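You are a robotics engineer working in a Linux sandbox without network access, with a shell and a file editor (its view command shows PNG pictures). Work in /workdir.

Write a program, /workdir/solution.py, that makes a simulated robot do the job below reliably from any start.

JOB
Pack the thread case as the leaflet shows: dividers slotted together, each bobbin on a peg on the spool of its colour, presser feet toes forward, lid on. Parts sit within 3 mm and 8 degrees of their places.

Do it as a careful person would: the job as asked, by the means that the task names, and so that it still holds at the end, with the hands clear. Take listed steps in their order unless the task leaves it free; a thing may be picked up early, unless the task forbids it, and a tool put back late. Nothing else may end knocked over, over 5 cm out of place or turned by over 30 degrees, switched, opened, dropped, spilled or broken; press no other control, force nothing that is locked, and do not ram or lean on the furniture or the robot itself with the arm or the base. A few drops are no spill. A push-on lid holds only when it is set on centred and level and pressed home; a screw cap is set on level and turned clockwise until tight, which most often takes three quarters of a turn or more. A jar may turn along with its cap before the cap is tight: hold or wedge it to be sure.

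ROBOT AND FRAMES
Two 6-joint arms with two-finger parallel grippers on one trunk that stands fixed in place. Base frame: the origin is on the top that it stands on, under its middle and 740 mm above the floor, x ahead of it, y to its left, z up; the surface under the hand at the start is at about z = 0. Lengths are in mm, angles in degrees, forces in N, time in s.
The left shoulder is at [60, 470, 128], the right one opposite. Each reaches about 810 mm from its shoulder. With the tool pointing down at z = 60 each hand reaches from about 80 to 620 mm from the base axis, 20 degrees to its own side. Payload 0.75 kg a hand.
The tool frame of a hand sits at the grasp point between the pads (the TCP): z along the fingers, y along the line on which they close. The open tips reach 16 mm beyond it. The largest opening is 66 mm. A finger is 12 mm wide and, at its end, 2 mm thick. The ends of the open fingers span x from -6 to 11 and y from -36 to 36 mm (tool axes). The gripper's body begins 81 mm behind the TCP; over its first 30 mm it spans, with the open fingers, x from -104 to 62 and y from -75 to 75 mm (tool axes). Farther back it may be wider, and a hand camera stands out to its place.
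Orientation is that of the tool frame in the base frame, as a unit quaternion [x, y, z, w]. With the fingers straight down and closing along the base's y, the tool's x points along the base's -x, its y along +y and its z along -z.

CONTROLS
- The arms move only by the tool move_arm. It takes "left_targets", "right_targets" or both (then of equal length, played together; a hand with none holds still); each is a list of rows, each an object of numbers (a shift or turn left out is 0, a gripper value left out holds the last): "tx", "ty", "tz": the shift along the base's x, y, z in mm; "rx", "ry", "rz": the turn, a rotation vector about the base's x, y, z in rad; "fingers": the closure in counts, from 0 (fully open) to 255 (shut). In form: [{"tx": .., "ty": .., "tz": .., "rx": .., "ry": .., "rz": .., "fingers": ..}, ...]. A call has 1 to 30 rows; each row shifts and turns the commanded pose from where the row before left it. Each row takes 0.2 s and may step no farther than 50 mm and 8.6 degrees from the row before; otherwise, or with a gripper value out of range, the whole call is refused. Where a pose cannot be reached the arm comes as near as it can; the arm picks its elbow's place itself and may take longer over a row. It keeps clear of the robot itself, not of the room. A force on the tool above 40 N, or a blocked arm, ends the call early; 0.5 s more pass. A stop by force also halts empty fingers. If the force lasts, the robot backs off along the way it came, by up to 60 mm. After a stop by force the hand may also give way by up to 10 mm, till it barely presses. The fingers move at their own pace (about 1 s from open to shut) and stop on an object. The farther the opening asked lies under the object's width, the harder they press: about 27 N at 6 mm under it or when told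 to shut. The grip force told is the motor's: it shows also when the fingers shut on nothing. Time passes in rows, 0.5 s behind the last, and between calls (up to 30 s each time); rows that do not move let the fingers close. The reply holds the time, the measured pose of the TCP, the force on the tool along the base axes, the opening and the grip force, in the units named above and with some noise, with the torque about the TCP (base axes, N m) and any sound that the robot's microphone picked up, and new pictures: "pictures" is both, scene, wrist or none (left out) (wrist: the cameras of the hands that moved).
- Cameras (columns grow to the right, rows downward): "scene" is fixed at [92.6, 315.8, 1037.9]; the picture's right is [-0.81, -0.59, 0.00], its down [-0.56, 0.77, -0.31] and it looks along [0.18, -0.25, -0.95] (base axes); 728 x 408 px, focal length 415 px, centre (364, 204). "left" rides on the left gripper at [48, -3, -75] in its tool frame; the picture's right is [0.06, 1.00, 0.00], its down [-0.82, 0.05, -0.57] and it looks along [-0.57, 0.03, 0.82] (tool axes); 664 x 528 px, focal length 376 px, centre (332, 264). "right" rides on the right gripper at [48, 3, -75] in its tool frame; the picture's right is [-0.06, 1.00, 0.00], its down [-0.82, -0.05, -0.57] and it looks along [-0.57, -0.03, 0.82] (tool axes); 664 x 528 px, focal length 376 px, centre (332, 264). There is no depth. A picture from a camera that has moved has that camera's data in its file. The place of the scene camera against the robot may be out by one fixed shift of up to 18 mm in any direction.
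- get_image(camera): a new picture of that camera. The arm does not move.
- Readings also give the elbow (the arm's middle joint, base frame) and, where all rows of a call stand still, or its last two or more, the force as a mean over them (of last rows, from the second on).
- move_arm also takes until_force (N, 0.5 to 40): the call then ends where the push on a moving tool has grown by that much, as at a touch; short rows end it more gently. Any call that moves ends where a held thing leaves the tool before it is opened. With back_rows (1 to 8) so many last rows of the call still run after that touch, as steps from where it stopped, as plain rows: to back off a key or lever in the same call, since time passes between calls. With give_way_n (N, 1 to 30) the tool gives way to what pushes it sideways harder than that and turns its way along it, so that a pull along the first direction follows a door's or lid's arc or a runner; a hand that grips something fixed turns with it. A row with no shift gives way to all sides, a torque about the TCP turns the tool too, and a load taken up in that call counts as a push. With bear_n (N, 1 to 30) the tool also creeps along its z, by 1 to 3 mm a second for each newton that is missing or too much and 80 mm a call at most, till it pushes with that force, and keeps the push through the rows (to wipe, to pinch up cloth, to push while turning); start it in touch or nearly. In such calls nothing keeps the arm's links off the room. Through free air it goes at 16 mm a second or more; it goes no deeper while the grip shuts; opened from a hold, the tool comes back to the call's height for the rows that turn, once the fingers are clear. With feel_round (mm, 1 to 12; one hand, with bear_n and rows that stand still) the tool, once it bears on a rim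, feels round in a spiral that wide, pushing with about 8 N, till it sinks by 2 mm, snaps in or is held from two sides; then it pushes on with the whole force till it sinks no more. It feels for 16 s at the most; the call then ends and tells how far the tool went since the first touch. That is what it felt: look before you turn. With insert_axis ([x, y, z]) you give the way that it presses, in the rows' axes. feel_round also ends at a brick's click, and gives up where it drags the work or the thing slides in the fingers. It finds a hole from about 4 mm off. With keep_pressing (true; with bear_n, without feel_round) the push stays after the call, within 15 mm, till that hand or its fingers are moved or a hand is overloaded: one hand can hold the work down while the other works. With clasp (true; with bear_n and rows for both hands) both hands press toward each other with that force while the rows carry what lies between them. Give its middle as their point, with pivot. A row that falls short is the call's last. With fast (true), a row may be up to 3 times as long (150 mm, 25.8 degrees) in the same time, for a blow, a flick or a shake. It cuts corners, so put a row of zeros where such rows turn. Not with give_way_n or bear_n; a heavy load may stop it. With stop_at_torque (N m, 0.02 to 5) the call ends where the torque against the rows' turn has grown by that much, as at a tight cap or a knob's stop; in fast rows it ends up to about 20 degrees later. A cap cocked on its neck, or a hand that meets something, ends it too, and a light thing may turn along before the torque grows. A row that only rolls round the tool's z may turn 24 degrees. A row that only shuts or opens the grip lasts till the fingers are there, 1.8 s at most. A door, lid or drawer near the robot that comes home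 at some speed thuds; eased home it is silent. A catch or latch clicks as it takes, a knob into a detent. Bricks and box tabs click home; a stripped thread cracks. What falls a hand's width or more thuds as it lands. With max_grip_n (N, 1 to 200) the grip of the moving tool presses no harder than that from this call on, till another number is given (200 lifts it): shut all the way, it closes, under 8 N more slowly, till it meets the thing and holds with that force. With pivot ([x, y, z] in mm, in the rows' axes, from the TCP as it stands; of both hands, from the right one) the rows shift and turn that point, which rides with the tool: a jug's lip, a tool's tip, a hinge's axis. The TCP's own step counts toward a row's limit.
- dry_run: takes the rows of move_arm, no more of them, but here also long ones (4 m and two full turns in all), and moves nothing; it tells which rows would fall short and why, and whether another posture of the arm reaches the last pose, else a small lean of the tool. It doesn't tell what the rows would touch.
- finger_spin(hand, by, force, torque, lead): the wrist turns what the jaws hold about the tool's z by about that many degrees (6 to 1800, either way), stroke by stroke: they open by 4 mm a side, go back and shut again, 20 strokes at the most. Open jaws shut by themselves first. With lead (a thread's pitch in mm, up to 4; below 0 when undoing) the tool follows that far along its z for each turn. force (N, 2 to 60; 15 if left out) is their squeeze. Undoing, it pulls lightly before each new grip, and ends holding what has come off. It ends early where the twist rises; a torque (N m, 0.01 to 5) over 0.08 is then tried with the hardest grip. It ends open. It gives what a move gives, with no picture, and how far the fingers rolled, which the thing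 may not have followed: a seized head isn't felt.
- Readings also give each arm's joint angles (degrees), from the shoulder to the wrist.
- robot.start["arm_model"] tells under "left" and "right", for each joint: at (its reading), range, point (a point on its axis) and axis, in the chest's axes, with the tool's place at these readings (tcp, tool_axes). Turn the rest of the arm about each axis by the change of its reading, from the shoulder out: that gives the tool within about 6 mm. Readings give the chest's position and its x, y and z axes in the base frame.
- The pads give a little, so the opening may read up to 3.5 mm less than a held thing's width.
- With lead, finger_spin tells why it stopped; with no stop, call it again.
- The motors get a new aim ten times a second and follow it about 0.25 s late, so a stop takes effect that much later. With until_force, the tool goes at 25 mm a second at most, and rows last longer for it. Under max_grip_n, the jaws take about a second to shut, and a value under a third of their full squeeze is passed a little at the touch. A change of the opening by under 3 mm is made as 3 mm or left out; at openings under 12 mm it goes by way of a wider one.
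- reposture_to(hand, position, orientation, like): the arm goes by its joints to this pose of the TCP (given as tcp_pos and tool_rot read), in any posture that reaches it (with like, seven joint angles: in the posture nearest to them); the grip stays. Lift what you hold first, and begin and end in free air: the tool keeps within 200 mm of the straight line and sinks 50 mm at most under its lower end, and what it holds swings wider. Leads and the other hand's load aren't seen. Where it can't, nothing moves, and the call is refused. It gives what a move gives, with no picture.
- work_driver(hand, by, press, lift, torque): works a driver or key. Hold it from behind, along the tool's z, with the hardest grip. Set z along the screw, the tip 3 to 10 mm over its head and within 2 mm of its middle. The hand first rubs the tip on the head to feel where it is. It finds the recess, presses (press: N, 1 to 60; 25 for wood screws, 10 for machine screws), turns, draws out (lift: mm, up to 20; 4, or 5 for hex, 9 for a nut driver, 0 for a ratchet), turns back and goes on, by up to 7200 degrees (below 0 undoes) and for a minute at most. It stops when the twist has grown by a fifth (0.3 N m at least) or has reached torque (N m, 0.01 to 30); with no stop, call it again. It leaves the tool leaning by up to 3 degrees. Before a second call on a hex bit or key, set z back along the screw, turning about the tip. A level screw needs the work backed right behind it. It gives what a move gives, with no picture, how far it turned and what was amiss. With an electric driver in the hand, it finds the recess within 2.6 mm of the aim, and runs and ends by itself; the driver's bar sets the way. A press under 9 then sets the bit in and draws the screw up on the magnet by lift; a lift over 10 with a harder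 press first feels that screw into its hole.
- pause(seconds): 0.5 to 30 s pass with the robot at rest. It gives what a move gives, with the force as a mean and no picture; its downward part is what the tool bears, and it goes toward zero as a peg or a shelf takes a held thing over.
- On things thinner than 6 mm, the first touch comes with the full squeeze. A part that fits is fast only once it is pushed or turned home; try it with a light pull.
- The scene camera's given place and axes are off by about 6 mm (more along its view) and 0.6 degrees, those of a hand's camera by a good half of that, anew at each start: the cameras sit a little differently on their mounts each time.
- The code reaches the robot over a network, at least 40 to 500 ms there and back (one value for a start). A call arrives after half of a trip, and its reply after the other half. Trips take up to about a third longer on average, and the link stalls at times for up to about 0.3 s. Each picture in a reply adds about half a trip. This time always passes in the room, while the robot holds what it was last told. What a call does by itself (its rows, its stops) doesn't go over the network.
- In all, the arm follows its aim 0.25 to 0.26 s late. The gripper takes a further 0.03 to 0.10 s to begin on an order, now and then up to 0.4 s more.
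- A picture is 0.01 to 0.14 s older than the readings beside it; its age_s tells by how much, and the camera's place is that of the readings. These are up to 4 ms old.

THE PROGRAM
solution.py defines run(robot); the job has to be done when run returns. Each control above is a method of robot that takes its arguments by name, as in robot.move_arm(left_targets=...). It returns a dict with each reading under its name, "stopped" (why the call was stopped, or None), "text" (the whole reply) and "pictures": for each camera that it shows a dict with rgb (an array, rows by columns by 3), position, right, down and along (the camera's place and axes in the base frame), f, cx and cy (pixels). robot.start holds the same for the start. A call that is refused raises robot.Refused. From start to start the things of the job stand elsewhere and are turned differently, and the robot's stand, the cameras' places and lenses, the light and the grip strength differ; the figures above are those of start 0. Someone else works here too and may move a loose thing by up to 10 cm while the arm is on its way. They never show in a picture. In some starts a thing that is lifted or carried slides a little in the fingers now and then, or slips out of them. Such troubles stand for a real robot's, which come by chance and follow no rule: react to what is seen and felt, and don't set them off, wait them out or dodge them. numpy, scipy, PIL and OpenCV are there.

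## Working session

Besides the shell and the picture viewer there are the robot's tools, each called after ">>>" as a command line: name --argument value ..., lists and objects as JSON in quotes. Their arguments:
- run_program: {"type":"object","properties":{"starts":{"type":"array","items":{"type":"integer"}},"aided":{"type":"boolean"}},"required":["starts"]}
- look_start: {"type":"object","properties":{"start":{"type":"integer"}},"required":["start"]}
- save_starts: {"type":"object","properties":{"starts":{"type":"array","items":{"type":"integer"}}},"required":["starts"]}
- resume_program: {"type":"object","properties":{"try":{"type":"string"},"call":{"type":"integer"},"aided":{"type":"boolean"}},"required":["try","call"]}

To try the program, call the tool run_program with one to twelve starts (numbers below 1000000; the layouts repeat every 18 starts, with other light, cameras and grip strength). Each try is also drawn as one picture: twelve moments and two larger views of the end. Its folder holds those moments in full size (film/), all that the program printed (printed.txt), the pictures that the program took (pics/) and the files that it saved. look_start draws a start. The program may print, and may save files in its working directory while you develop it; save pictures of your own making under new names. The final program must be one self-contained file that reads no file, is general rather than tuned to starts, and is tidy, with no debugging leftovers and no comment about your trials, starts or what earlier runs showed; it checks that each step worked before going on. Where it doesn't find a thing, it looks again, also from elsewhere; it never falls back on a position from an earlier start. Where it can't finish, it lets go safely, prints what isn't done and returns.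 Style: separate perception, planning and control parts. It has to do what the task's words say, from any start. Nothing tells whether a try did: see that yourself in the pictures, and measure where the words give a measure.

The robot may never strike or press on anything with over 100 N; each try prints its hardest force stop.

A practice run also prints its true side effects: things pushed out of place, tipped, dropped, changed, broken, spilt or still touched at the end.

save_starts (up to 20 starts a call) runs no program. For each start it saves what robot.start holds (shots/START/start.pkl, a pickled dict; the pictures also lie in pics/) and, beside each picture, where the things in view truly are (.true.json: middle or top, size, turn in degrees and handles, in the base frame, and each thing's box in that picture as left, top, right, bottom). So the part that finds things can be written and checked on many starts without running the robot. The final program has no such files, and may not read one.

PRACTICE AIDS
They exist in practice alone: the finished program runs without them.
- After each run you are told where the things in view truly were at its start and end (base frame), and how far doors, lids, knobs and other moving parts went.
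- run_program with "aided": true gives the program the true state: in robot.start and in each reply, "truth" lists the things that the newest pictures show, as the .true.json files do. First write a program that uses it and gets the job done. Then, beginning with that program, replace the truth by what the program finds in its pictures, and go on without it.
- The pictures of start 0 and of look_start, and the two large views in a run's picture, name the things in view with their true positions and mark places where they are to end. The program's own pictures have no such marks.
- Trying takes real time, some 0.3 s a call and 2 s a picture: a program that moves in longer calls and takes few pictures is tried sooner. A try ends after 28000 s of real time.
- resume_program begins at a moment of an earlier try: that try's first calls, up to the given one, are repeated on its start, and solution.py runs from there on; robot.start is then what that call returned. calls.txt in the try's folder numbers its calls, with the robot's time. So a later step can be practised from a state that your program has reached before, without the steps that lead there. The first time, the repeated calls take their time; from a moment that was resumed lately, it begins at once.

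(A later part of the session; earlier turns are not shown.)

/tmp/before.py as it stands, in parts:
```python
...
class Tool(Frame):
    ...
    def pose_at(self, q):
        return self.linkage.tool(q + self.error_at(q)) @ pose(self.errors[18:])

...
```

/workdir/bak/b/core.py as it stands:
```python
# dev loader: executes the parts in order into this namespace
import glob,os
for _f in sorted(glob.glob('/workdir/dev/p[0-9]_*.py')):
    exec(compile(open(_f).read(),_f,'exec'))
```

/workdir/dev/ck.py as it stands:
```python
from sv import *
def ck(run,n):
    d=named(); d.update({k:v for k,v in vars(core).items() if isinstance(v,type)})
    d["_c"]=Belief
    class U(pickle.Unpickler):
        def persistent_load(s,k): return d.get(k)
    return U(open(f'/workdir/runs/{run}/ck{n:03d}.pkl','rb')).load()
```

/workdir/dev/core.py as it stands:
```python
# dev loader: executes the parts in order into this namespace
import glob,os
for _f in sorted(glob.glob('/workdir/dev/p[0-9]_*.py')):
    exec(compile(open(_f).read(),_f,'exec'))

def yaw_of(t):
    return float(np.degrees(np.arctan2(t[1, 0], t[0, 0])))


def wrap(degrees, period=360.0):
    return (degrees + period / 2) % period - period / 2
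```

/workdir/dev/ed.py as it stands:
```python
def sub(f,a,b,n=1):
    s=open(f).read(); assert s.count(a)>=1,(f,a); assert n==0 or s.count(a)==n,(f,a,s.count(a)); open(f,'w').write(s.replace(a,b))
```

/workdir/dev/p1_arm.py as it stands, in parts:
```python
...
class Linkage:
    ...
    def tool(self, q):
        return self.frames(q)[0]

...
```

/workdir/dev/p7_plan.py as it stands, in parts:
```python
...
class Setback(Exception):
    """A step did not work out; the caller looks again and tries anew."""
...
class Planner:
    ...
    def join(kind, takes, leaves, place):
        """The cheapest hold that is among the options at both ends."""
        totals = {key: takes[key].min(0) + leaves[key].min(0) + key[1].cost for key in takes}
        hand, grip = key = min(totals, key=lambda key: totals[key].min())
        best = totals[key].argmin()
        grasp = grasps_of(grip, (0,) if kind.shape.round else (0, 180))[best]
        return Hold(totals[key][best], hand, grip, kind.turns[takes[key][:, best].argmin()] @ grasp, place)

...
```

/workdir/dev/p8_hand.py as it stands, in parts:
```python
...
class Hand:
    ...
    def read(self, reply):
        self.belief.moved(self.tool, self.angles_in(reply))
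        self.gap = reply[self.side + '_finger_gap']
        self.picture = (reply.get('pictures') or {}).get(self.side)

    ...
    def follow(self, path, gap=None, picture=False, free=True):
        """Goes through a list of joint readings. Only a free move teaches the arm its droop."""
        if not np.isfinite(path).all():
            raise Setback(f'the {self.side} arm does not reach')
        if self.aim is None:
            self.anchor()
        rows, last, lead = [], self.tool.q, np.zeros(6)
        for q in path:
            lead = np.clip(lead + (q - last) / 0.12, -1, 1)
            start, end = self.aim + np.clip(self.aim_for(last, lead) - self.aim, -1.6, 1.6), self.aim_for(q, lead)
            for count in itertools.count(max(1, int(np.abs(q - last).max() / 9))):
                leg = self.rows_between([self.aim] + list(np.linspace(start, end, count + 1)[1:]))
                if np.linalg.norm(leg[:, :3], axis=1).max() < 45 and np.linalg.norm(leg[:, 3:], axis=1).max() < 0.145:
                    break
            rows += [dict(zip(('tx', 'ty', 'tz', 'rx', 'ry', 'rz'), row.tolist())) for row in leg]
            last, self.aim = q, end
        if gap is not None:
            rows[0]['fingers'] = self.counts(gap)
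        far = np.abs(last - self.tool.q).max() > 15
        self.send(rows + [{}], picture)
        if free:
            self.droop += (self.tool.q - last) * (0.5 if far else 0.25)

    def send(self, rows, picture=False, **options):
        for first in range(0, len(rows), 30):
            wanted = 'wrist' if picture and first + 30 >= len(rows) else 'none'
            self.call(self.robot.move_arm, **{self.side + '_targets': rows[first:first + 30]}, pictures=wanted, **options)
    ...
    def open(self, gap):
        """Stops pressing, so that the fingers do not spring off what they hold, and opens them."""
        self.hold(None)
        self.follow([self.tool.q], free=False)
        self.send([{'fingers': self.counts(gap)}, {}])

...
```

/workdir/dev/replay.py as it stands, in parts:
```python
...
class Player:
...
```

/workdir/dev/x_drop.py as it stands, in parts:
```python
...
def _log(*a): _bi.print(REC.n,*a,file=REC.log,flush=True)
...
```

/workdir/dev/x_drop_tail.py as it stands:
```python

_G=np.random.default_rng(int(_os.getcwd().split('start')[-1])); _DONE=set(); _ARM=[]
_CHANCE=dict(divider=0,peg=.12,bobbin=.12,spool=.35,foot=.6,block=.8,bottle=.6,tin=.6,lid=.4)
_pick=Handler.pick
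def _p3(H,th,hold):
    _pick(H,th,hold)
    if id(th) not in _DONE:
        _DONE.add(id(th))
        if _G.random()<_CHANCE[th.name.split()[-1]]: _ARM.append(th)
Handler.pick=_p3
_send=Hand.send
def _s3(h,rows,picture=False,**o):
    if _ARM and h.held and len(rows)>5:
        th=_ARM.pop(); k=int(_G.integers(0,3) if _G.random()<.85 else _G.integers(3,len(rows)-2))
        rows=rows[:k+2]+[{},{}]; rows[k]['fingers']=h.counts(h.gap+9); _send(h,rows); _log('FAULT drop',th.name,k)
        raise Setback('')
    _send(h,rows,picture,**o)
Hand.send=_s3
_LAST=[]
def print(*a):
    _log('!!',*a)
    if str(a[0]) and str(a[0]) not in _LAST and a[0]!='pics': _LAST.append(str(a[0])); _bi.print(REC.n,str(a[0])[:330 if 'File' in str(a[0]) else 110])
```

```bash
cd /workdir/dev; cat p6_world.py; cat lg; cat x_rec.py
```

```text
# ============================================================================
# Perception: the things on the table
# ============================================================================

class Thing(Frame):
    """A part, holder or fixture. Its parent is the table, the thing that carries it, or a tool."""

    def __init__(self, name, kind):
        self.name, self.kind, self.parent, self.local = name, kind, None, None
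        self.lost, self.elusive, self.handled, self.place = True, False, False, None

    def chain(self):
        """The things that carry this one, the lowest first, and then itself."""
        return [*self.parent.chain(), self] if isinstance(self.parent, Thing) else [self]

    def rides_on(self, other):
        return other in self.chain()

    def rides_on_table(self):
        return not isinstance(self.chain()[0].parent, Tool)

    def seated(self):
        """Whether the thing stands in its place, more or less."""
        return bool(self.place) and self.parent is self.place.parent and tilt_of(self.local) < 10 \
            and np.linalg.norm((self.local - self.place.local)[:3, 3]) < (4 if self.kind.captive else 12)

    def astray(self):
        """Whether this is a divider that has got away. It may stand beside a slot or on top of it."""
        return self.lost and self.handled and self.kind in DIVIDERS

    def ideal(self):
        """The pose that the thing would have if it and all that carries it were exactly in place."""
        return self.place.parent.ideal() @ self.place.local if self.place else self.pose

    def cover(self):
        """What of the thing hides others. The glass of the lid, once that has been lifted, is looked through."""
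        return self.kind.mark if self.handled else self.kind.shape

    def level(self):
        """A frame with upright axes at the thing's middle, in the thing's own frame."""
        return pose(self.kind.shape.middle, self.pose[:3, :3].T)

    def slack(self):
        """How the thing may have shifted unseen: a doubt, and the pose in the thing that it is about."""
        turn = min(300 / self.kind.shape.radius, 9)
        if isinstance(self.parent, Tool):
            return (2.5, 0.3, 3.5, 1, turn + 3, 1), inverse(self.local) @ pose(BITE)
        if self.seated() and self.kind is LID:
            return (3, 3, 2, 1.5, 1.5, 1.5), self.level()
        snug = self.seated() and self.kind.captive and self.kind is not LONG_DIVIDER
        tightness = 12 if snug else 2 if isinstance(self.parent, Thing) else 1
        return np.array([6, 6, 0.2, 0.2, 0.2, turn]) / tightness, self.level()


class Sighting:
    """Where a thing may be: how well it matches there, what it rests on, and its pose on the table."""

    def __init__(self, score, parent, t):
        self.score, self.parent, self.pose = score, parent, t


class Probe:
    """Compares one view with one thing, at poses in the camera's frame."""

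    def __init__(self, world, view, thing):
        self.world, self.view, self.thing, self.shape = world, view, thing, thing.kind.shape
        self.up, self.others = world.table_in(view)[:3, 2], world.bodies(view.camera, thing)
        self.guess, self.cov = world.belief.guess(view.camera, thing)
        self.doubt = np.sqrt(np.trace(self.cov[:3, :3]) / 2)
        self.slack, self.about = thing.slack()

    def in_view(self):
        return self.view.shows(apply(self.guess, self.thing.kind.skin)).mean() >= np.clip((self.doubt - 2) / 8, 0.02, 0.6)

    def fitted(self, start, loose=False):
        spread = carry_step(self.about) * self.slack * loose
        return fit_edges(self.view, lambda t: visible_edges(self.view, self.shape, t, self.others, self.up),
                         start, 2 * self.cov + spread @ spread.T)

    def colours(self, t):
        return Stencil(self.view, [(self.shape, np.eye(4))], t, self.up, self.others, 900).scores(t[None])[:, 0]

    def off_colour(self):
        """Whether the thing may look quite unlike itself: in the fingers' shadow, behind the glass, or as gold in a glare."""
        return not self.thing.rides_on_table() or any(other.kind is LID and other.handled for other in self.world.things) \
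            or self.thing.kind is FEET['gold'] and unit(self.guess[:3, 3]) @ self.up < -0.9

    def slid(self, reach, yaws):
        """The pose, within a reach on the table, at which the colours of the thing and its load match best."""
        world, table = self.world, self.world.table_in(self.view)
        now = inverse(world.table.pose) @ self.thing.pose
        footing = standing(*now[:2, 3])
        group = [(body, inverse(footing) @ now @ t) for body, t in [(self.shape, np.eye(4))] + world.load_of(self.thing)]
        held = [(other.cover(), inverse(world.table.pose) @ other.pose)
                for other in world.known() if not other.rides_on_table()]
        return table @ slide(self.view, table, group, footing, reach, yaws, held).pose @ group[0][1]

    def nearest(self):
        """The fit where the thing is believed to be. In great doubt, the best of several from where its colours are."""
        if self.doubt < 6 or not self.thing.rides_on_table():
            return self.fitted(self.guess)
        self.guess = self.slid(2.5 * self.doubt, [0])
        fits = [self.fitted(self.guess @ standing(0, 0, 0, yaw)) for yaw in ((0, -4, 4) if self.thing.kind.long else [0])]
        fits += [self.fitted(fit.pose) for fit in fits if fit and self.thing.kind.long]
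        return max(filter(None, fits), key=lambda fit: fit.match, default=None)

    def shifted(self, near):
        """A clearly better fit within the thing's slack, if there is one. A held part may have swung far about the pads."""
        match, weight = self.colours(near.pose)
        if self.thing.seated() and self.thing.kind is not LID and weight < 5:
            return None
        swings = np.multiply((0, -1.2, 1.2, -2.4, 2.4), self.slack[4]) if isinstance(self.thing.parent, Tool) else [0]
        starts = [self.guess @ self.about @ pose(rotation=spin(1, swing)) @ inverse(self.about) for swing in swings]
        best, bar = None, 2 * match + (0.6 if len(swings) > 1 else 0.4)
        for fit in filter(None, (self.fitted(start, True) for start in starts)):
            vote = favour(self.view, self.shape, near.pose, fit.pose, self.up, self.others)
            if vote is not None:
                merit = vote + 3 * np.log(fit.support / near.support) + 2 * self.colours(fit.pose)[0]
                best, bar = (fit, merit) if merit > bar else (best, bar)
        return best

    def outdone(self, fit, match):
        """Whether a large thing, which partly fits where it was even after a long shift, fits better farther off."""
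        if not self.thing.kind.long or self.thing.handled or self.thing.parent is not self.world.table:
            return False
        far = self.fitted(self.slid(110, (-20, 0, 20)), True)
        return bool(far) and far.count > fit.count / 2 and np.abs(apply(far.pose - fit.pose, self.shape.hull)).max() > 8 \
            and far.match > fit.match and far.match + self.colours(far.pose)[0] > fit.match + match + 0.1


class World:
    """Keeps the belief about all things up to date with the pictures."""

    RESTING, PERCHED = (0.15, 0.3, 0.3), (6, 1.5, 1.5)
    SURE, CONFIRMED, PASSABLE, LIKELY = 0.72, 0.55, 0.45, 0.3
    PLAIN_LABEL = 12

    def __init__(self, belief, hands):
        self.belief, self.hands, self.things = belief, hands, []
        self.table = belief.add(Frame(None, np.eye(4)), (0.001, 0.001, 1.5, 0.1, 0.1, 0.001))
        self.overhead, self.finger_fits, self.false_leads = None, {hand: 0 for hand in hands}, []
        self.surroundings = [Thing('wall', BACK_WALL), Thing('next workplace', NEXT_WORKPLACE)]
        self.set(Thing('pole', POLE), self.table, standing(-8, 0), 0.1, 0.1)
        for hand in hands:
            self.set(Thing('arm base', ARM_BASE), self.table, standing(*hand.linkage.shoulder[:2]), 0.1, 0.1)

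    # -- the things -----------------------------------------------------------

    def set(self, thing, parent, local, mm, degrees, resting=RESTING):
        """Takes a thing to rest at a pose, with a doubt about its place and heading."""
        thing.parent, thing.local, thing.lost = parent, local, False
        self.belief.put(thing, parent, local, (mm, mm, *resting, degrees), thing.level())
        if thing not in self.things:
            shape = thing.kind.shape
            twins = [other for other in self.things if other.kind.shape.radius == shape.radius]
            thing.scale = twins[0].scale if twins else \
                self.belief.add(Scale((0, 0, 0.8 * shape.height)), [0.3 + 15 / shape.radius])
            self.things.append(thing)

    def known(self):
        lost = [thing for thing in self.things if thing.lost]
        return [thing for thing in self.things if not any(thing.rides_on(other) for other in lost)]

    def load_of(self, thing):
        """What a thing carries, as bodies in its frame."""
        riders = [other for other in self.things if other is not thing and other.rides_on(thing) and not other.lost]
        return [(other.cover(), inverse(thing.pose) @ other.pose) for other in riders]

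    def bodies(self, frame, but=None):
        """Shape and pose in a frame of each thing that can hide another."""
        base = inverse(frame.pose)
        return [(thing.cover(), base @ thing.pose) for thing in self.known() if thing is not but]

    def jostled(self, thing):
        """A thing that was touched may have given way a little, and so may what it rests on."""
        if isinstance(thing, Thing):
            slack, about = thing.slack()
            self.belief.loosen(thing, np.divide(slack, 8 if thing.parent is self.table else 4), about)
            self.jostled(thing.parent)

    def take_up(self, hand, thing, grasp):
        """The pads centre and square a part; along them it stays where it was."""
        bite = pose(BITE)
        off = step_of(inverse(hand.tool.pose @ bite) @ thing.pose @ grasp @ bite) * (1, 0, 1, 0, 1, 0)
        local = bite @ nudge(off) @ inverse(grasp @ bite)
        self.belief.put(thing, hand.tool, local, (0.6, 0.3, 0.6, 0.8, 1.2, 0.8), inverse(local) @ bite)
        hand.hold(thing)
        thing.handled = True

    def set_down(self, thing, parent, seat):
        """A held part comes to rest near a seat, as far off it as it is now and the seat allows."""
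        play = 0.5 if thing.kind.captive and parent is not self.table else 4
        off = apply(inverse(parent.pose) @ thing.pose - seat, thing.kind.sole).mean(0)
        self.set(thing, parent, standing(*np.clip(off[:2], -play, play)) @ seat,
                 min(play, 1), min(2 * play, 2), (0.35, 0.2, 0.2))

    def square_up(self, thing):
        """Of the frames that a symmetric part can be given, takes the one that lines up with its place."""
        if not self.load_of(thing):
            self.belief.turn(thing, max(thing.kind.turns,
                                        key=lambda turn: np.trace(inverse(thing.place.local) @ thing.local @ turn)))

    # -- views ----------------------------------------------------------------

    def table_in(self, view):
        return inverse(view.camera.pose) @ self.table.pose

    def balanced(self, view):
        table = self.table_in(view)
        pixels = np.argwhere(view.free[::BALANCE_GRID, ::BALANCE_GRID])[:, ::-1] * float(BALANCE_GRID)
        eye, rays = inverse(table)[:3, 3], view.rays(pixels) @ table[:3, :3]
        x, y, _ = (eye + rays * eye[2] / np.maximum(-rays[:, 2:], 1e-3)).T
        pixels = pixels[(x > AREA[0][0]) & (x < AREA[0][1]) & (np.abs(y) < 560)]
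        if len(pixels) > 20:
            balance(view, self.bodies(view.camera), table[:3, 2], pixels)
        return view

    def hand_view(self, hand):
        """The hand's newest picture. The first ones also tell how the camera sits, by the fingers in them."""
        view = View(hand.picture, hand.camera)
        if self.finger_fits[hand] < 4 and hand.gap > 60:
            self.finger_fits[hand] += 1
            fit = fit_edges(view, lambda t: finger_edges(hand.gap), *self.belief.guess(hand.camera, hand.tool))
            self.belief.observe(hand.camera, hand.tool, fit)
        hide_fingers(view, hand.camera.local, hand.gap)
        return self.balanced(view)

    def overhead_view(self, picture):
        if self.overhead is None:
            axes = Rotation.from_matrix(np.array([picture['right'], picture['down'], picture['along']]).T).as_matrix()
            self.overhead = self.belief.add(Frame(None, pose(picture['position'], axes)), (9, 9, 12, 0.5, 0.5, 0.5))
        view = View(picture, self.overhead)
        for hand in self.hands:
            tool, joints, _ = hand.linkage.frames(hand.tool.q)
            chain = apply(inverse(self.overhead.pose), [*joints[1:4], apply(tool, (-10, 0, -100)), tool[:3, 3]])
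            for a, b, width in zip(chain, chain[1:], (130, 110, 130, 120)):
                ends = np.round(view.project(np.array([a, b]))).astype(int)
                cv2.line(view.free, *map(tuple, ends.tolist()), 0, int(width * view.f / a[2]))
        return self.balanced(view)

    def kept(self, view):
        """Gives a view a frame of its own, so that it stays true when the hand moves on."""
        view.camera = self.belief.add(Frame(view.camera, np.eye(4)), np.zeros(6))
        self.belief.attach(view.camera, None)
        return view

    def discard(self, views):
        for view in views:
            if view.camera is not self.overhead:
                self.belief.remove(view.camera)

    # -- measuring ------------------------------------------------------------

    def measure(self, view, thing, loose=False, wary=False, least=0):
        """Refines a thing's pose with a view. True if it is there, False if it is not, None if the view cannot tell.

        A loose thing may have shifted since it was last seen; if wary, such a shift is not followed and gives False.
        """
        probe = Probe(self, view, thing)
        if not probe.in_view():
            return None
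        near = probe.nearest()
        fit = loose and near and probe.shifted(near) or near
        shifted = fit is not near
        match, weight = probe.colours(fit.pose if fit else probe.guess)
        if probe.off_colour():
            match = max(match, 0.05)
        least = max(least, np.clip(probe.doubt / 12, 0.2, 0.55) + (0.15 if shifted else -0.2 * thing.seated()))
        if fit and thing.kind is CASE and (fit.match < 0.13 or match + fit.match < 0.28):
            return False
        if not fit or fit.match < 0.13 or match + fit.match < least:
            return False if weight > (6 if thing.seated() else 2) else None
        if shifted and wary or loose and probe.outdone(fit, match):
            return False
        if shifted:
            self.belief.loosen(thing, *thing.slack())
        self.belief.observe(view.camera, thing, fit)
        return True

    def face_case(self, case, views):
< truncated lines 283-325 >
            free &= (other is not kind) | (np.linalg.norm(points[..., :2] - spot, axis=-1) > 15)
        return free

    def seats_for(self, thing):
        """The empty seats of the holders that take a thing, with the one it was last in and the one it belongs in."""
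        seats = [(holder, seat) for holder in self.things for holder_kind, poses, kinds in SEATS
                 if holder.kind is holder_kind and thing.kind in kinds for seat in poses]
        seats += [(at.parent, at.local) for at in (thing, thing.place) if at and thing.handled]
        return [(holder, seat) for holder, seat in seats if holder in self.known()
                and not any(other.parent is holder and np.abs(other.local - seat).max() < 9 for other in self.known())]

    def sightings(self, thing, views, rests, load, near):
        """Where a thing may be, in a seat or on the table in one of some rests."""
        views, others, found = [(view, self.table_in(view)) for view in views], self.bodies(self.table), []
        kind = thing.kind
        group = [(kind.shape, np.eye(4)), *load]

        def close(points):
            return near is None or np.linalg.norm(points[..., :2] - near, axis=-1) < kind.shape.radius + 15

        for holder, seat in self.seats_for(thing):
            t = inverse(self.table.pose) @ holder.pose @ seat
            if close(t[:3, 3]):
                reach = 12 if thing.astray() else 7 * kind.shape.round
                found.append((holder, sight(views, group, t, reach, [0], others), np.eye(4)))
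                found[-1][1].score += 0.12 * (thing.seated() and holder is thing.parent)
        solid, clear = ([body for body in others if (body[0] is CASE.shape) == hollow] for hollow in (False, True))
        leads = spots(views, kind.mark, 20 if near is None else 4,
                      lambda points: self.vacant(points, kind) & close(points), solid, clear)
        for rank, xy in enumerate(leads):
            if any(match.score > 1 - 0.06 * rank for _, match, _ in found if match.score > 0.4):
                break
            parent, height = self.support(xy)
            for rest in rests:
                period = 360 if load or tilt_of(rest) > 1 else 1 if kind.shape.round else 360 / len(kind.turns)
                match = sight(views, [(shape, rest @ t) for shape, t in group], standing(*xy, height),
                              0.4 * kind.mark.radius + 2, np.arange(0, period, 20), others)
                if self.vacant(apply(match.pose @ rest, kind.shape.middle), kind):
                    found.append((parent, match, rest))
        found = sorted(found, key=lambda each: -each[1].score)[:8]
        return [Sighting(match.score + outline_match(match, kind.shape, rest, others) - 0.08 * (tilt_of(rest) > 1),
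                         parent, match.pose @ rest)
                for parent, match, rest in found if match.score > 0.05]

    def adopt(self, thing, sighting, views):
        """Takes a sighting for true and refines it with the views, the nearest first."""
        views = sorted(views, key=lambda view: np.linalg.norm(view.camera.pose[:3, 3] - sighting.pose[:3, 3]))
        unsure = np.sqrt(np.trace(self.belief.guess(None, views[0].camera)[1][:3, :3])) > 12
        local = inverse(sighting.parent.pose) @ self.table.pose @ sighting.pose
        self.set(thing, sighting.parent, local, 20 if unsure else 2.5 + thing.kind.shape.radius / 40, 4,
                 self.PERCHED if thing.astray() else self.RESTING)
        for view in views[:8]:
            self.measure(view, thing)

    def find(self, thing, views, least=LIKELY, near=None, last_seen=None):
        """Looks for a lost thing, anywhere or only near a spot. Gives how well it matched, or 0 if it stays lost.

        Far from where it was last seen, it has to match better.
        """
        kind, loads = thing.kind, [self.load_of(thing)] if thing in self.things else thing.kind.loads
        found = [sighting for load in loads for sighting in self.sightings(thing, views, kind.rests[:1], load, near)]
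        if len(kind.rests) > 1 and all(sighting.score < self.SURE + 0.15 for sighting in found):
            found += self.sightings(thing, views, kind.rests[1:], [], near)
        for sighting in found if last_seen is not None else []:
            sighting.score -= np.clip((np.linalg.norm(sighting.pose[:3, 3] - last_seen) - 130) / 600, 0, 0.25)
        best = max(found, key=lambda sighting: sighting.score, default=None)
        if best is None or best.score < least:
            return 0
        self.adopt(thing, best, views)
        return best.score

    def find_leaflet(self, leaflet, views):
        """The board stands beyond the things, before the wall, and faces the robot."""
        t = standing(540, 0, 0, -90)
        for span, ticks, turn in ((180, 25, 0), (12, 5, 3), (6, 5, 2), (3, 3, 1), (1.5, 3, 0.5)):
            poses = t @ planar_steps(span, ticks, turn)
            t = poses[np.argmax(sum(print_match(view, self.table_in(view) @ poses) for view in views))]
        self.set(leaflet, self.table, t, 0.1, 0.1)
        for thing in self.surroundings:
            self.set(thing, leaflet, np.eye(4), 0.1, 0.1)
#!/bin/bash
# lg RUN from to [grep -v pattern]
awk -v a=$2 -v b=$3 '$1>=a && $1<=b' /workdir/runs/$1/log.txt | grep -Ev "${4:-BRING}" | sed 's/  */ /g; s/-0\.0/0/g; s/\b0\.0/0/g; s/\b0\./\./g; s/ True//' | cut -c1-140
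# ---- development only: records every reply and logs the steps, so that a try can be replayed offline
import pickle as _pk, traceback as _tb, time as _time, re as _re, builtins as _bi
np.set_printoptions(suppress=True,linewidth=200,precision=1)
def yaw_of(t):
    return float(np.degrees(np.arctan2(t[1, 0], t[0, 0])))


def wrap(degrees, period=360.0):
    return (degrees + period / 2) % period - period / 2


class _Rec:
    def __init__(s,robot):
        s.r=robot; s.start=robot.start; s.Refused=robot.Refused; s.live=type(robot).__name__!='Player'; s.n=0; s.pics=0
        s.log=open('log.txt' if s.live or 'sim_' in _os.getcwd() else '/tmp/replay_log.txt','w'); s.f=None; s.ovl=s.live and open('ovl.pkl','wb'); s.put('start',{},robot.start)
    def put(s,name,kw,rep):
        s.last=rep; s.pics+=bool(rep.get('pictures'))
        if not s.live: return
        if s.n%100==0: s.f=open('rec%02d.pkl'%(s.n//100),'wb')
        d=dict(rep); d['pictures']={k:{**p,'rgb':cv2.imencode('.png',np.ascontiguousarray(p['rgb']),[cv2.IMWRITE_PNG_COMPRESSION,1])[1]} for k,p in (rep.get('pictures') or {}).items()}
        _pk.dump((name,kw,d),s.f); s.f.flush()
    def __getattr__(s,name):
        f=getattr(s.r,name)
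        def call(**kw):
            rep=f(**kw); s.n+=1; s.put(name,kw,rep)
            if rep.get('stopped'): _log('STOPPED',rep['stopped'])
            for l in rep['text'].splitlines():
                if _re.search('sound|heard|thud|click',l) and not _re.search(': *none',l,_re.I): _log('SOUND',l[:150])
            return rep
        return call
def _log(*a): _bi.print(REC.n,*a,file=REC.log,flush=True)
def print(*a): _log('!!',*a); _bi.print(REC.n,*a)
def _f(v): return '['+' '.join('%.1f'%x for x in v)+']'
def _wrap(cls,name,after=None,before=None):
    f=getattr(cls,name)
    def g(self,*a,**k):
        b=before(self,*a,**k) if before else None
        r=f(self,*a,**k)
        if after: after(self,r,b,*a,**k)
        return r
    setattr(cls,name,g)
_M={}
_wrap(Probe,'nearest',lambda P,r,b:_M.update(near=r))
_wrap(Probe,'shifted',lambda P,r,b,n:_M.update(wide=r))
_wrap(Probe,'colours',lambda P,r,b,t:_M.get('od') or _M.update(col=r))
_wrap(Probe,'outdone',lambda P,r,b,*a:_M.update(far=r),lambda *a:_M.update(od=1))
_FOUND=[]
_wrap(World,'sightings',lambda W,r,b,*a:_FOUND.extend(r))
def _m0(W,v,th,*a,**k): _M.clear(); return W.belief.guess(v.camera,th)[0]
def _m1(W,r,b,v,th,loose=False,wary=False,least=0):
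    if loose or wary or th.kind is CASE:
        d=inverse(b)@W.belief.guess(v.camera,th)[0]; n,w=_M.get('near'),_M.get('wide')
        _log('   m',th.name,r,'%.2f %.2f w%.0f%s%s'%((w or n).match if n else 0,*_M['col'],' SHIFT %.2f/%d>%.2f/%d'%(n.match,n.count,w.match,w.count) if w else '',' FAR'*bool(_M.get('far'))) if 'col' in _M else '-',_f(step_of(d)) if r else '')
        t=inverse(v.camera.pose)@th.pose; P=visible_edges(v,th.kind.shape,t,W.bodies(v.camera,th),W.table_in(v)[:3,2],600)[0]
        if REC.live: _pk.dump((REC.n,th.name,v.project(apply(t,P)).astype('f4'),v.project(apply(t,th.kind.shape.hull)).astype('f4')),REC.ovl); REC.ovl.flush()
_wrap(World,'measure',_m1,_m0)
def _truth(th):
    nm={'case':'thread case','peg':'bobbin peg'}.get(th.name,th.name.replace(' foot',' presser foot') if th.name.endswith('foot') else th.name)
    c=[np.array(t['centre']) for t in REC.last.get('truth') or [] if t['name']==nm]; m=apply(th.pose,th.kind.shape.middle)
    return min((x-m for x in c),key=np.linalg.norm) if c else None
def _wb(H,r,b,v,hand,pl,wary):
    if isinstance(pl.parent,Thing):
        a,c=_truth(hand.held),_truth(pl.parent)
        if a is not None and c is not None: _log('   true-est',_f(a-c))
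_wrap(Handler,'watch_both',_wb)
_wrap(Hand,'trace',lambda h,r,b,T:_log('   wiggle miss',_f((h.tool.pose-T[-1])[:3,3]),'F',_f(REC.last[h.side+'_ft_force'])))
def _named():
    d={k:v for k,v in globals().items() if isinstance(v,Kind) or isinstance(v,type) and v.__module__==Kind.__module__}
    for n in ('SPOOLS','BOBBINS','FEET'): d.update({n+c:k for c,k in globals()[n].items()})
    d['robot']=REC; return d
def _save(J,th,pl):
    ids={id(v):k for k,v in _named().items()}
    class P(_pk.Pickler):
        def persistent_id(s,o): return ids.get(id(o))
    for h in J.hands: h.picture=None
    _log('BRING',th.name,'clock',REC.last.get('clock'),'cpu %d real %d'%(_time.process_time(),_time.time()-_T0))
    if REC.live:
        with open('ck%03d.pkl'%REC.n,'wb') as f: P(f).dump(J)
def _load(path):
    d=_named()
    class U(_pk.Unpickler):
        def persistent_load(s,k): return d[k]
    return U(open(path,'rb')).load()
_wrap(Job,'bring',None,_save)
def _off(th): o=inverse(th.place.pose)@th.pose; return _f(np.r_[apply(o-np.eye(4),(0,0,th.kind.shape.middle[2])),tilt_of(o),wrap(yaw_of(o),360/len(th.kind.turns))*(not th.kind.shape.round)])
_wrap(Job,'inspect',lambda J,r,b:_log('INSPECT',*['%s%s'%(t.name[0]+t.name.split()[-1][:2],_f((t.pose-t.ideal())[:2,3])) for t in J.contents],[t.name for t in r]))
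import os as _os
_ONLY={}; _bring=Job.bring
def _b2(J,th,pl):
    if _re.search(_ONLY.get(_os.getcwd().split('start')[-1],''),th.name): return _bring(J,th,pl)
    th.place=pl; Job.inspect=lambda J:[]
Job.bring=_b2
_RESUME=None; _T0=_time.time()
_wrap(World,'find',lambda W,r,b,th,views,*a,**k:_log('find',th.name,len(views),'%.2f'%r,[(round(float(s.score),2),*s.pose[:2,3].round().astype(int).tolist(),round(tilt_of(s.pose))) for s in sorted(_FOUND,key=lambda s:-s.score)[:1 if r>.75 else 3]]),lambda *a,**k:_FOUND.clear())
_wrap(Handler,'pick',lambda H,r,b,th,h:_log(' picked gap %.1f'%h.hand.gap,_f(step_of(h.grasp@th.local))),
      lambda H,th,h:_log('PICK',th.name,h.hand.side,'cost %.1f'%h.cost,_f(th.pose[:3,3]),'grip',_f(h.grip.point),h.grip.yaw,'lean %.0f'%(180-tilt_of(th.pose@h.grasp)),'to',getattr(h.place.parent,'name','table')))
_wrap(Handler,'put',lambda H,r,th,hand,pl,**k:_log(' put off',_f(np.r_[(inverse(pl.pose)@th.pose)[:3,3],tilt_of(inverse(pl.pose)@th.pose),wrap(yaw_of(inverse(pl.pose)@th.pose),360/len(th.kind.turns))])),lambda H,hand,pl,**k:hand.held)
def _g1(h,r,b,goal,*a,**k):
    if k.get('free') is False: _log('   g miss',_f((h.tool.pose-goal)[:3,3]),'F',_f(REC.last[h.side+'_ft_force']))
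_wrap(Hand,'glide',_g1)
_wrap(Hand,'settle',lambda h,r,n,goal,P,*w:_log('   settle',REC.n-n,*[_f(x) for x in apply(h.tool.pose-goal,P)]),lambda h,*a:REC.n)
# ---- events for the shadow replay
def _things(J): return [J.case,J.lid,J.leaflet,J.block,*J.cans,*J.dividers,*J.pegs,*J.spools,*J.bobbins,*J.feet,*J.holders,J.world.table,J.world,J.handler,J.world.belief,*J.hands,J.world.things[0],J]
_EV=dict(f=None,depth=0,views=0)
def _event(cls,name):
    f=getattr(cls,name)
    def g(self,*a,**k):
        if _EV['f'] and not _EV['depth']:
            ids={id(o):i for i,o in enumerate(_things(JOB))}
            class P(_pk.Pickler):
                def persistent_id(s,o): return ('view',o.tag) if isinstance(o,View) else 'Place' if o is Place else ids.get(id(o))
            P(_EV['f']).dump((REC.n,self,name,() if name in('read','overhead_view') else a,k,[t.lost for t in _things(JOB)[:24]],[t.place for t in _things(JOB)[:24]])); _EV['f'].flush()
        _EV['depth']+=1
        try: r=f(self,*a,**k)
        finally: _EV['depth']-=1
        if name.endswith('_view'): r.tag=REC.n
        return r
    setattr(cls,name,g)
for _c,_ns in ((Hand,'read hold'),(World,'hand_view overhead_view kept discard measure find take_up set jostled set_down square_up'),(Handler,'watch watch_both watch_place check'),(Belief,'attach')):
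    for _n in _ns.split():
        if hasattr(_c,_n): _event(_c,_n)
_wrap(World,'face_case',lambda W,r,b,*a:_log('LABEL %.0f'%r))
_wrap(Descent,'passes',lambda D,r,b,lip,aside,w:r or w or _log('   peck failed',_f(aside)))
_wrap(Planner,'opening',lambda P,r,b,h:_log('   opening +%.0f'%(r-h.gap)))
_survey,_run=surveyed_job,run
def surveyed_job(robot):
    global JOB
    JOB=_load(_RESUME) if _RESUME else _survey(robot)
    if not hasattr(JOB.world,'surroundings'): JOB.world.set(Thing('next',NEXT_WORKPLACE),JOB.leaflet,np.eye(4),.1,.1)
    if REC.live: _EV['f']=open('events.pkl','wb')
    return JOB
_fill=Job.fill
def _f2(J,things,spots):
    done=[t for t in things if _RESUME and J.in_place(t)]
    left=[s for s in spots if not any(t.place.parent is s[0] and np.allclose(t.place.local,s[1]) for t in done)]
    if left: _fill(J,[t for t in things if t not in done],left)
Job.fill=_f2
def _lid_truth(J):
    if not REC.last.get('truth') or not J.lid.seated(): return
    for h in J.hands: J.scout.park(h); h.snap()
    h=J.hands[0]; J.scout.parked.discard(h); eye=J.world.overhead.pose[:3,3]
    for x,y in ((-110,60),(110,60),(-70,90),(70,90),(0,120),(-150,0)):
        with contextlib.suppress(Setback):
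            p=apply(J.case.pose,(x,y,60)); p=p+(eye-p)*.3
            h.follow(J.planner.route(h,J.planner.within_reach(h,heading(p-(0,0,100),-60,0)),h.gap))
            T={t['name']:t for t in REC.get_image(camera='scene')['truth']}
            if any('lid' in k for k in T): break
    _log('TRUTH',len(T),{k:[t[a] for a in ('centre','yaw','tilt','foot_top_z')] for k,t in T.items() if 'lid' in k or 'tin' in k or 'case' in k})
_wrap(Job,'wind_up',None,_lid_truth)
def run(robot):
    global REC
    REC=_Rec(robot)
    try: _run(REC)
    except EOFError: raise
    except Exception: print(' | '.join(l.strip() for l in _tb.format_exc().splitlines() if l.strip(' ^~'))[-330:]); _log(_tb.format_exc())
    import resource as _rs
    print('pics',REC.pics,'cpu %.0f'%_time.process_time(),'real %d'%(_time.time()-_T0),'MB',_rs.getrusage(0).ru_maxrss//1000)
```

```bash
cd /workdir/dev; ./lg 035_start189 108 135 | cut -c1-220 | head -70
```

```text
109 g miss [-.9 .2 -1.6] F [-.7 -.1 -6.3]
109 picked gap 42.2 [.4 0 1.3 0 0 0]
110 SOUND heard: thud
110 FAULT drop teal spool 2
110 !! 
112 find teal spool 1 .92 [(.92, 347, 346, 0)]
113 find teal spool 1 .81 [(.81, 345, 347, 0)]
113 PICK teal spool left cost .1 [346.5 346.9 2.7] grip [0 0 38.0] 0 lean 0 to case
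114 m teal spool .39 .38 w2 [1.8 -.8 -.5 0 0 -.1]
115 m teal spool .36 .73 w40 [-.1 .2 -.4 .1 -.3 .1]
116 STOPPED stopped in row 8 (left hand): the force on the tool passed its limit at 48 N (the readings are from after the stop); the command
116 !! the left arm stopped: stopped in row 8 (left hand): the force on the tool passed its limit at 48 N (the readings are from after the s
117 STOPPED stopped (left hand): the force on the tool passed its limit at 59 N (the readings are from after the stop); the commanded pose i
118 STOPPED stopped (left hand): the force on the tool passed its limit at 52 N (the readings are from after the stop); the commanded pose i
118 PICK teal spool left cost .1 [348.4 345.9 2.5] grip [0 0 38.0] 0 lean 1 to case
119 STOPPED stopped (left hand): the force on the tool passed its limit at 54 N (the readings are from after the stop); the commanded pose i
119 !! the left arm stopped: stopped (left hand): the force on the tool passed its limit at 54 N (the readings are from after the stop); the
120 STOPPED stopped (left hand): the force on the tool passed its limit at 49 N (the readings are from after the stop); the commanded pose i
121 STOPPED stopped (left hand): the force on the tool passed its limit at 56 N (the readings are from after the stop); the commanded pose i
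121 PICK teal spool left cost .1 [348.4 345.9 2.5] grip [0 0 38.0] 0 lean 1 to case
121 !! the left arm stopped: it found no way there; nothing moved
121 PICK teal spool left cost .1 [348.4 345.9 2.5] grip [0 0 38.0] 0 lean 1 to case
121 !! the left arm stopped: it found no way there; nothing moved
121 PICK teal spool left cost .1 [348.4 345.9 2.5] grip [0 0 38.0] 0 lean 1 to case
121 !! the left arm stopped: it found no way there; nothing moved
121 PICK teal spool left cost .1 [348.4 345.9 2.5] grip [0 0 38.0] 0 lean 1 to case
121 !! the left arm stopped: it found no way there; nothing moved
121 PICK teal spool left cost .4 [348.4 345.9 2.5] grip [0 0 38.0] 0 lean 8 to case
121 !! the left arm stopped: it found no way there; nothing moved
121 PICK teal spool left cost .4 [348.4 345.9 2.5] grip [0 0 38.0] 0 lean 7 to case
121 !! the left arm stopped: it found no way there; nothing moved
121 PICK teal spool left cost 1.3 [348.4 345.9 2.5] grip [0 0 38.0] 0 lean 16 to case
121 !! the left arm stopped: it found no way there; nothing moved
121 !! the teal spool could not be put in its place
121 !! Not in place: teal spool, purple spool, peg, peg, peg, red bobbin, teal bobbin, purple bobbin, foot block, oil bottle, pin tin, gold 
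121 !! pics 48 cpu 99 real 544 MB 229
```

```bash
cd /workdir/runs; grep -h STOPPED */log.txt | sed 's/^[0-9]* //; s/row [0-9]*/row N/; s/at [0-9]* N/at X N/; s/left hand\|right hand/H/; s/[0-9.]* mm/X mm/' | sort | uniq -c | sort -rn | head -20 | cut -c1-420
```

```text
     32 STOPPED stopped (H): the force on the tool passed its limit at X N (the readings are from after the stop); the commanded pose is now the measured one
     20 STOPPED stopped in row N (H): the force on the tool passed its limit at X N (the readings are from after the stop); the commanded pose is now the measured one
     15 STOPPED stopped in row N (H): the held thing left the tool; the commanded pose is now the measured one
      4 STOPPED the held thing left the tool
      1 STOPPED stopped (H): the held thing left the tool; the commanded pose is now the measured one
```

```bash
cd /workdir/dev; cat > t.py <<'E'
import replay, numpy as np
P=replay.Player('035_start189')
for n in range(113,122):
    name,kw,d=P.L[n]
    print(n,name,d['left_tcp_pos'],d['left_ft_force'],d['left_joint angles'])
print(P.L[116][2]['text'][:900])
E
python t.py 2>&1 | tail -30
```

```text
114 move_arm [273.4, 416.8, 132.4] [0.9, 1.3, 4.3] [21.5, -26.9, 0.0, 135.0, -9.0, 67.7, 34.8]
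115 move_arm [273.0, 373.4, 56.5] [-6.4, 4.0, 0.6] [30.4, -12.1, 0.0, 138.8, -8.6, 54.6, 40.6]
116 move_arm [281.0, 373.2, 32.6] [2.3, 0.5, 5.1] [28.8, -5.9, 0.0, 138.2, -8.0, 51.0, 37.7]
117 reposture_to [298.4, 325.9, 33.4] [5.3, -5.9, -0.7] [36.8, -0.4, 0.0, 131.5, -10.1, 51.2, 42.8]
118 reposture_to [305.7, 282.6, 34.0] [4.7, -6.5, -1.4] [43.7, 4.1, 0.0, 125.7, -12.6, 52.1, 47.0]
119 reposture_to [310.4, 252.2, 34.5] [3.9, -7.9, -0.2] [48.0, 7.4, 0.0, 121.3, -14.6, 53.0, 50.3]
120 reposture_to [307.6, 199.4, 34.9] [2.6, -9.0, 1.2] [54.9, 12.2, 0.0, 114.6, -17.0, 53.9, 54.3]
121 reposture_to [303.4, 158.6, 35.1] [3.0, -6.6, 1.3] [59.8, 16.1, 0.0, 109.0, -19.2, 54.9, 57.5]
clock: 322.0
left_tcp_pos: [281.0, 373.2, 32.6]
left_tool_rot: [-0.033, 0.998, 0.06, 0.006]
left_ft_force: [2.3, 0.5, 5.1]
left_wrist_torque: [-0.27, 0.09, -0.21]
left_finger_gap: 55.6
left_gripper_force: 0.0
left_joint angles: [28.8, -5.9, 0.0, 138.2, -8.0, 51.0, 37.7]
left_elbow: [85.0, 455.9, 433.0]
right_tcp_pos: [250.9, -562.9, 277.4]
right_tool_rot: [0.201, 0.979, -0.007, -0.017]
right_ft_force: [-0.6, 0.7, -0.7]
right_wrist_torque: [0.03, -0.01, 0.0]
right_finger_gap: 66.0
right_gripper_force: 0.1
right_joint angles: [-24.8, -25.7, 0.0, 105.6, -1.2, 102.0, -1.8]
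right_elbow: [-10.0, -437.8, 424.1]
left joints allow a turn about the tool's z of: [210.0, -130.0]
chest position: [0.2, 0.0, 128.1]
chest axes: [[1.0, -0.0001, 0.0001], [0.0001, 1.0, 0.0001], [-0.0001, -0.0001, 1.0]]
stops so far: 1, the hardest at 48 N
stopped in row 8 (left hand): the force on the tool passed its limit
```

```bash
cd /workdir/dev; cat replay.py | head -40; ls ../runs | tr '\n' ' '; df -h /workdir | tail -1
```

```text
from core import *
import pickle,time,sys
from mont import *
np.set_printoptions(suppress=True,linewidth=200,precision=2)
RUNS=('007_start0','008_start1','008_start3','008_start6','008_start10','008_start11','008_start13')
class Fake: pass
def setup(run):
    st,LOG,MV=load(run); r=Fake(); r.start=st; B=Belief(); H={s:Hand(r,s,B) for s in ('left','right')}; W=World(B,list(H.values()))
    for h in H.values(): B.moved(h.tool,h.tool.angles(pose((250,h.sign*560,280),spin(2,h.sign*25)@spin(1,180))))
    return W,H,LOG
def hview(W,H,e):
    h=H[e['side']]; W.belief.moved(h.tool,e['q']); h.gap=e['gap']; h.picture=e['picture']
    return W.kept(W.hand_view(h))
def overlay(W,v,things=None,k=1,box=None):
    im=(255*(np.clip(v.rgb,0,255)/255)**.8).astype(np.uint8); pts=[]
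    for th in things or W.known():
        t=inverse(v.camera.pose)@th.pose
        if v.shows(apply(t,th.kind.shape.hull)).any():
            P,*_=visible_edges(v,th.kind.shape,t,W.bodies(v.camera,th),W.table_in(v)[:3,2],most=700); pts.append(v.project(apply(t,P)))
    if box=='auto':
        th=things[0]; m=apply(inverse(v.camera.pose)@th.pose,th.kind.shape.middle); c=v.project(m); h=th.kind.shape.radius/m[2]*v.f*1.2; k=k/(2*h); box=(c[0]-h,c[1]-h,c[0]+h,c[1]+h)
    if box is None: box=(0,0,im.shape[1],im.shape[0])
    M=np.array([[k,0,-box[0]*k],[0,k,-box[1]*k]],float)
    im=cv2.warpAffine(im,M,(int(round((box[2]-box[0])*k)),int(round((box[3]-box[1])*k))),flags=cv2.INTER_CUBIC)
    for p in (np.vstack(pts+[np.zeros((0,2))])-box[:2])*k: cv2.circle(im,(int(p[0]*16),int(p[1]*16)),8,(0,255,255),-1,cv2.LINE_AA,4)
    return im if v.camera is W.overhead else np.ascontiguousarray(im[::-1,::-1])
KINDS={'thread case':CASE,'long divider':LONG_DIVIDER,'short divider':SHORT_DIVIDER,'bobbin peg':PEG,'foot block':BLOCK,'oil bottle':OIL,'pin tin':TIN,
 **{c+' spool':k for c,k in SPOOLS.items()},**{c+' bobbin':k for c,k in BOBBINS.items()},**{c+' presser foot':k for c,k in FEET.items()}}
class Player:
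    Refused=RuntimeError
    def __init__(s,run):
        s.L=[]
        for name in sorted(glob.glob(f'/workdir/runs/{run}/rec*.pkl')):
            f=open(name,'rb')
            try:
                while 1: s.L.append(pickle.load(f))
            except EOFError: pass
        s.n=0; s.start=s.get(0)
    def get(s,i):
        d=dict(s.L[i][2]); d['pictures']={k:{**p,'rgb':cv2.imdecode(p['rgb'],1)} for k,p in d['pictures'].items()}; s.last=d; return d
002_start1 003_start0 004_start0 005_start0 006_start0 006_start4 007_start0 008_start1 008_start10 008_start11 008_start13 008_start14 008_start16 008_start3 008_start5 008_start6 008_start7 009_start3 010_start3 011_start18 011_start19 011_start21 011_start23 011_start28 011_start29 011_start30 011_start31 012_start36 012_start37 013_start36 014_start36 014_start37 015_start37 015_start38 015_start40 015_start42 016_start43 016_start45 016_start47 016_start51 017_start43 017_start45 017_start47 017_start51 018_start41 018_start43 018_start45 018_start47 019_start41 019_start43 019_start45 019_start47 020_start54 020_start57 020_start62 020_start64 020_start66 020_start67 020_start68 020_start70 020_start71 021_start68 022_start73 022_start74 022_start75 022_start76 022_start80 022_start83 022_start84 022_start86 022_start88 023_start100 023_start103 023_start105 023_start93 023_start95 023_start96 023_start97 023_start98 023_start99 024_start107 024_start108 024_start109 024_start110 024_start112 024_start116 024_start119 024_start120 024_start122 025_start108 025_start110 025_start119 025_start75 025_start83 025_start93 025_start96 026_start108 026_start110 026_start119 026_start75 026_start83 026_start93 026_start96 027_start116 028_start116 029_start126 029_start128 029_start129 029_start131 029_start133 029_start135 029_start136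 029_start138 029_start139 029_start141 030_start127 030_start130 030_start132 030_start134 030_start137 030_start140 030_start142 030_start143 030_start147 030_start154 031_start5004 031_start5005 031_start5006 031_start5007 031_start5009 031_start5012 031_start5014 031_start5015 031_start5017 031_start5018 032_start5012 033_start5012 034_start163 034_start165 034_start170 034_start175 035_start184 035_start186 035_start187 035_start189 035_start192 035_start195 035_start196 035_start197 sim_0_1 sim_11 sim_11_1_s sim_11_5_s sim_13_2_dm sim_14 sim_14_2_d sim_17_1_sm sim_17_2 sim_2 sim_3 sim_3_1_s sim_3_2_m sim_4_5_m sim_5 sim_7 sim_7_1_s sim_8 sim_8_2_m sim_8_3_dsm /dev/vda        252G   13G   69G  16% /
```

```bash
cd /workdir/runs; grep -n reposture 035_start189/calls.txt | head -10 | cut -c1-250
```

```text
2:2 2.3 s reposture_to
4:4 6.6 s reposture_to
117:117 323.5 s reposture_to
118:118 325.0 s reposture_to
119:119 326.5 s reposture_to
120:120 327.9 s reposture_to
121:121 329.4 s reposture_to
```

```bash
cd /workdir/dev; cat > t.py <<'E'
import replay, numpy as np, glob, os
for d in sorted(glob.glob('/workdir/runs/0[23]*')):
    try: c=open(d+'/calls.txt').read()
    except: continue
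    if c.count('reposture')<=2 or not glob.glob(d+'/rec*.pkl'): continue
    P=replay.Player(os.path.basename(d)); out=[]
    for n,(name,kw,r) in enumerate(P.L):
        if name=='reposture_to' and n>4:
            s=kw['hand']; k=n-1
            while s+'_tcp_pos' not in P.L[k][2]: k-=1
            a=np.array(P.L[k][2][s+'_tcp_pos']); b=np.array(r[s+'_tcp_pos'])
            out.append('%d z%.0f d%.0f t%.1f%s'%(n,a[2],np.linalg.norm(a-b),r['clock']-P.L[k][2]['clock'],'S'*bool(r['stopped'])))
    print(os.path.basename(d),'; '.join(out[:9]))
E
python t.py 2>&1 | tail -40
```

```text
020_start68 316 z78 d0 t1.0; 322 z84 d0 t1.0; 328 z78 d1 t0.9; 334 z78 d1 t1.0; 340 z79 d1 t1.0; 346 z83 d0 t0.9; 352 z82 d0 t0.9; 358 z84 d1 t1.0; 364 z82 d1 t1.0
022_start84 96 z82 d1 t0.9
022_start86 99 z161 d0 t1.0
022_start88 80 z82 d0 t0.9; 439 z123 d2 t0.8
024_start109 107 z125 d0 t0.8
024_start112 388 z62 d0 t0.9
024_start116 274 z143 d0 t8.8; 325 z128 d1 t1.0; 351 z140 d1 t9.0; 353 z143 d1 t0.9; 405 z144 d1 t8.9; 407 z144 d0 t0.9
029_start129 321 z149 d1 t1.0; 445 z155 d0 t1.0; 451 z54 d0 t0.9
030_start127 285 z154 d0 t1.1
030_start137 450 z264 d2 t0.9
033_start5012 
035_start184 194 z21 d161 t2.2S; 195 z21 d6 t2.0S; 197 z20 d53 t1.3S; 198 z19 d7 t1.3S; 200 z21 d16 t1.2S; 201 z23 d22 t1.2S; 203 z25 d21 t1.2S; 204 z27 d28 t1.7S; 206 z30 d27 t1.0
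035_start186 297 z20 d81 t1.7S
035_start189 117 z33 d50 t1.5S; 118 z33 d44 t1.5S; 119 z34 d31 t1.5S; 120 z34 d53 t1.4S; 121 z35 d41 t1.5S
035_start192 125 z146 d71 t1.2; 165 z71 d116 t1.7; 169 z39 d12 t1.4S; 170 z38 d13 t1.2S; 171 z38 d15 t1.2S; 172 z39 d0 t1.3S; 173 z38 d1 t1.1S; 174 z38 d1 t1.2S; 175 z38 d1 t1.3S
035_start196 233 z72 d183 t2.0
035_start197 109 z292 d114 t1.4; 145 z223 d1 t1.0; 247 z37 d1 t0.8; 256 z36 d0 t0.8S; 257 z36 d1 t0.8; 274 z49 d1 t0.8; 338 z19 d15 t1.1S; 339 z18 d12 t1.3S; 340 z18 d14 t1.2S
```

```bash
cd /workdir/dev; cat ed.py; cat > t.py <<'E'
from ed import sub
sub('x_drop_tail.py',"_send(h,rows); _log('FAULT drop',th.name,k)","_send(h,rows); h.aim=None; _log('FAULT drop',th.name,k)")
sub('p8_hand.py',"""        if free:
            self.droop += (self.tool.q - last) * (0.5 if far else 0.25)
""","""        if free:
            if np.linalg.norm((self.tool.pose - self.tool.pose_at(last))[:3, 3]) > 20:
                self.aim = None
                raise Setback(f'the {self.side} hand did not get where it was sent')
            self.droop = np.clip(self.droop + (self.tool.q - last) * (0.5 if far else 0.25), -1.5, 1.5)
""")
E
python t.py; cat > t.py <<'E'
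import glob,numpy as np
from ck import ck
D=[]
for d in sorted(glob.glob('/workdir/runs/03[04]*')):
    for f in sorted(glob.glob(d+'/ck*.pkl'))[::3]:
        try: J=ck(d.split('/')[-1],int(f[-7:-4]))
        except Exception as e: print(e); break
        D+=[h.droop for h in J.hands]
D=np.array(D); print(len(D),D.min(0),D.max(0))
E
python t.py | tail -3
```

```text
def sub(f,a,b,n=1):
    s=open(f).read(); assert s.count(a)>=1,(f,a); assert n==0 or s.count(a)==n,(f,a,s.count(a)); open(f,'w').write(s.replace(a,b))
148 [-0.33 -0.28 -0.83 -0.33 -0.54 -0.43] [0.46 0.55 0.9  0.18 0.57 0.39]
```

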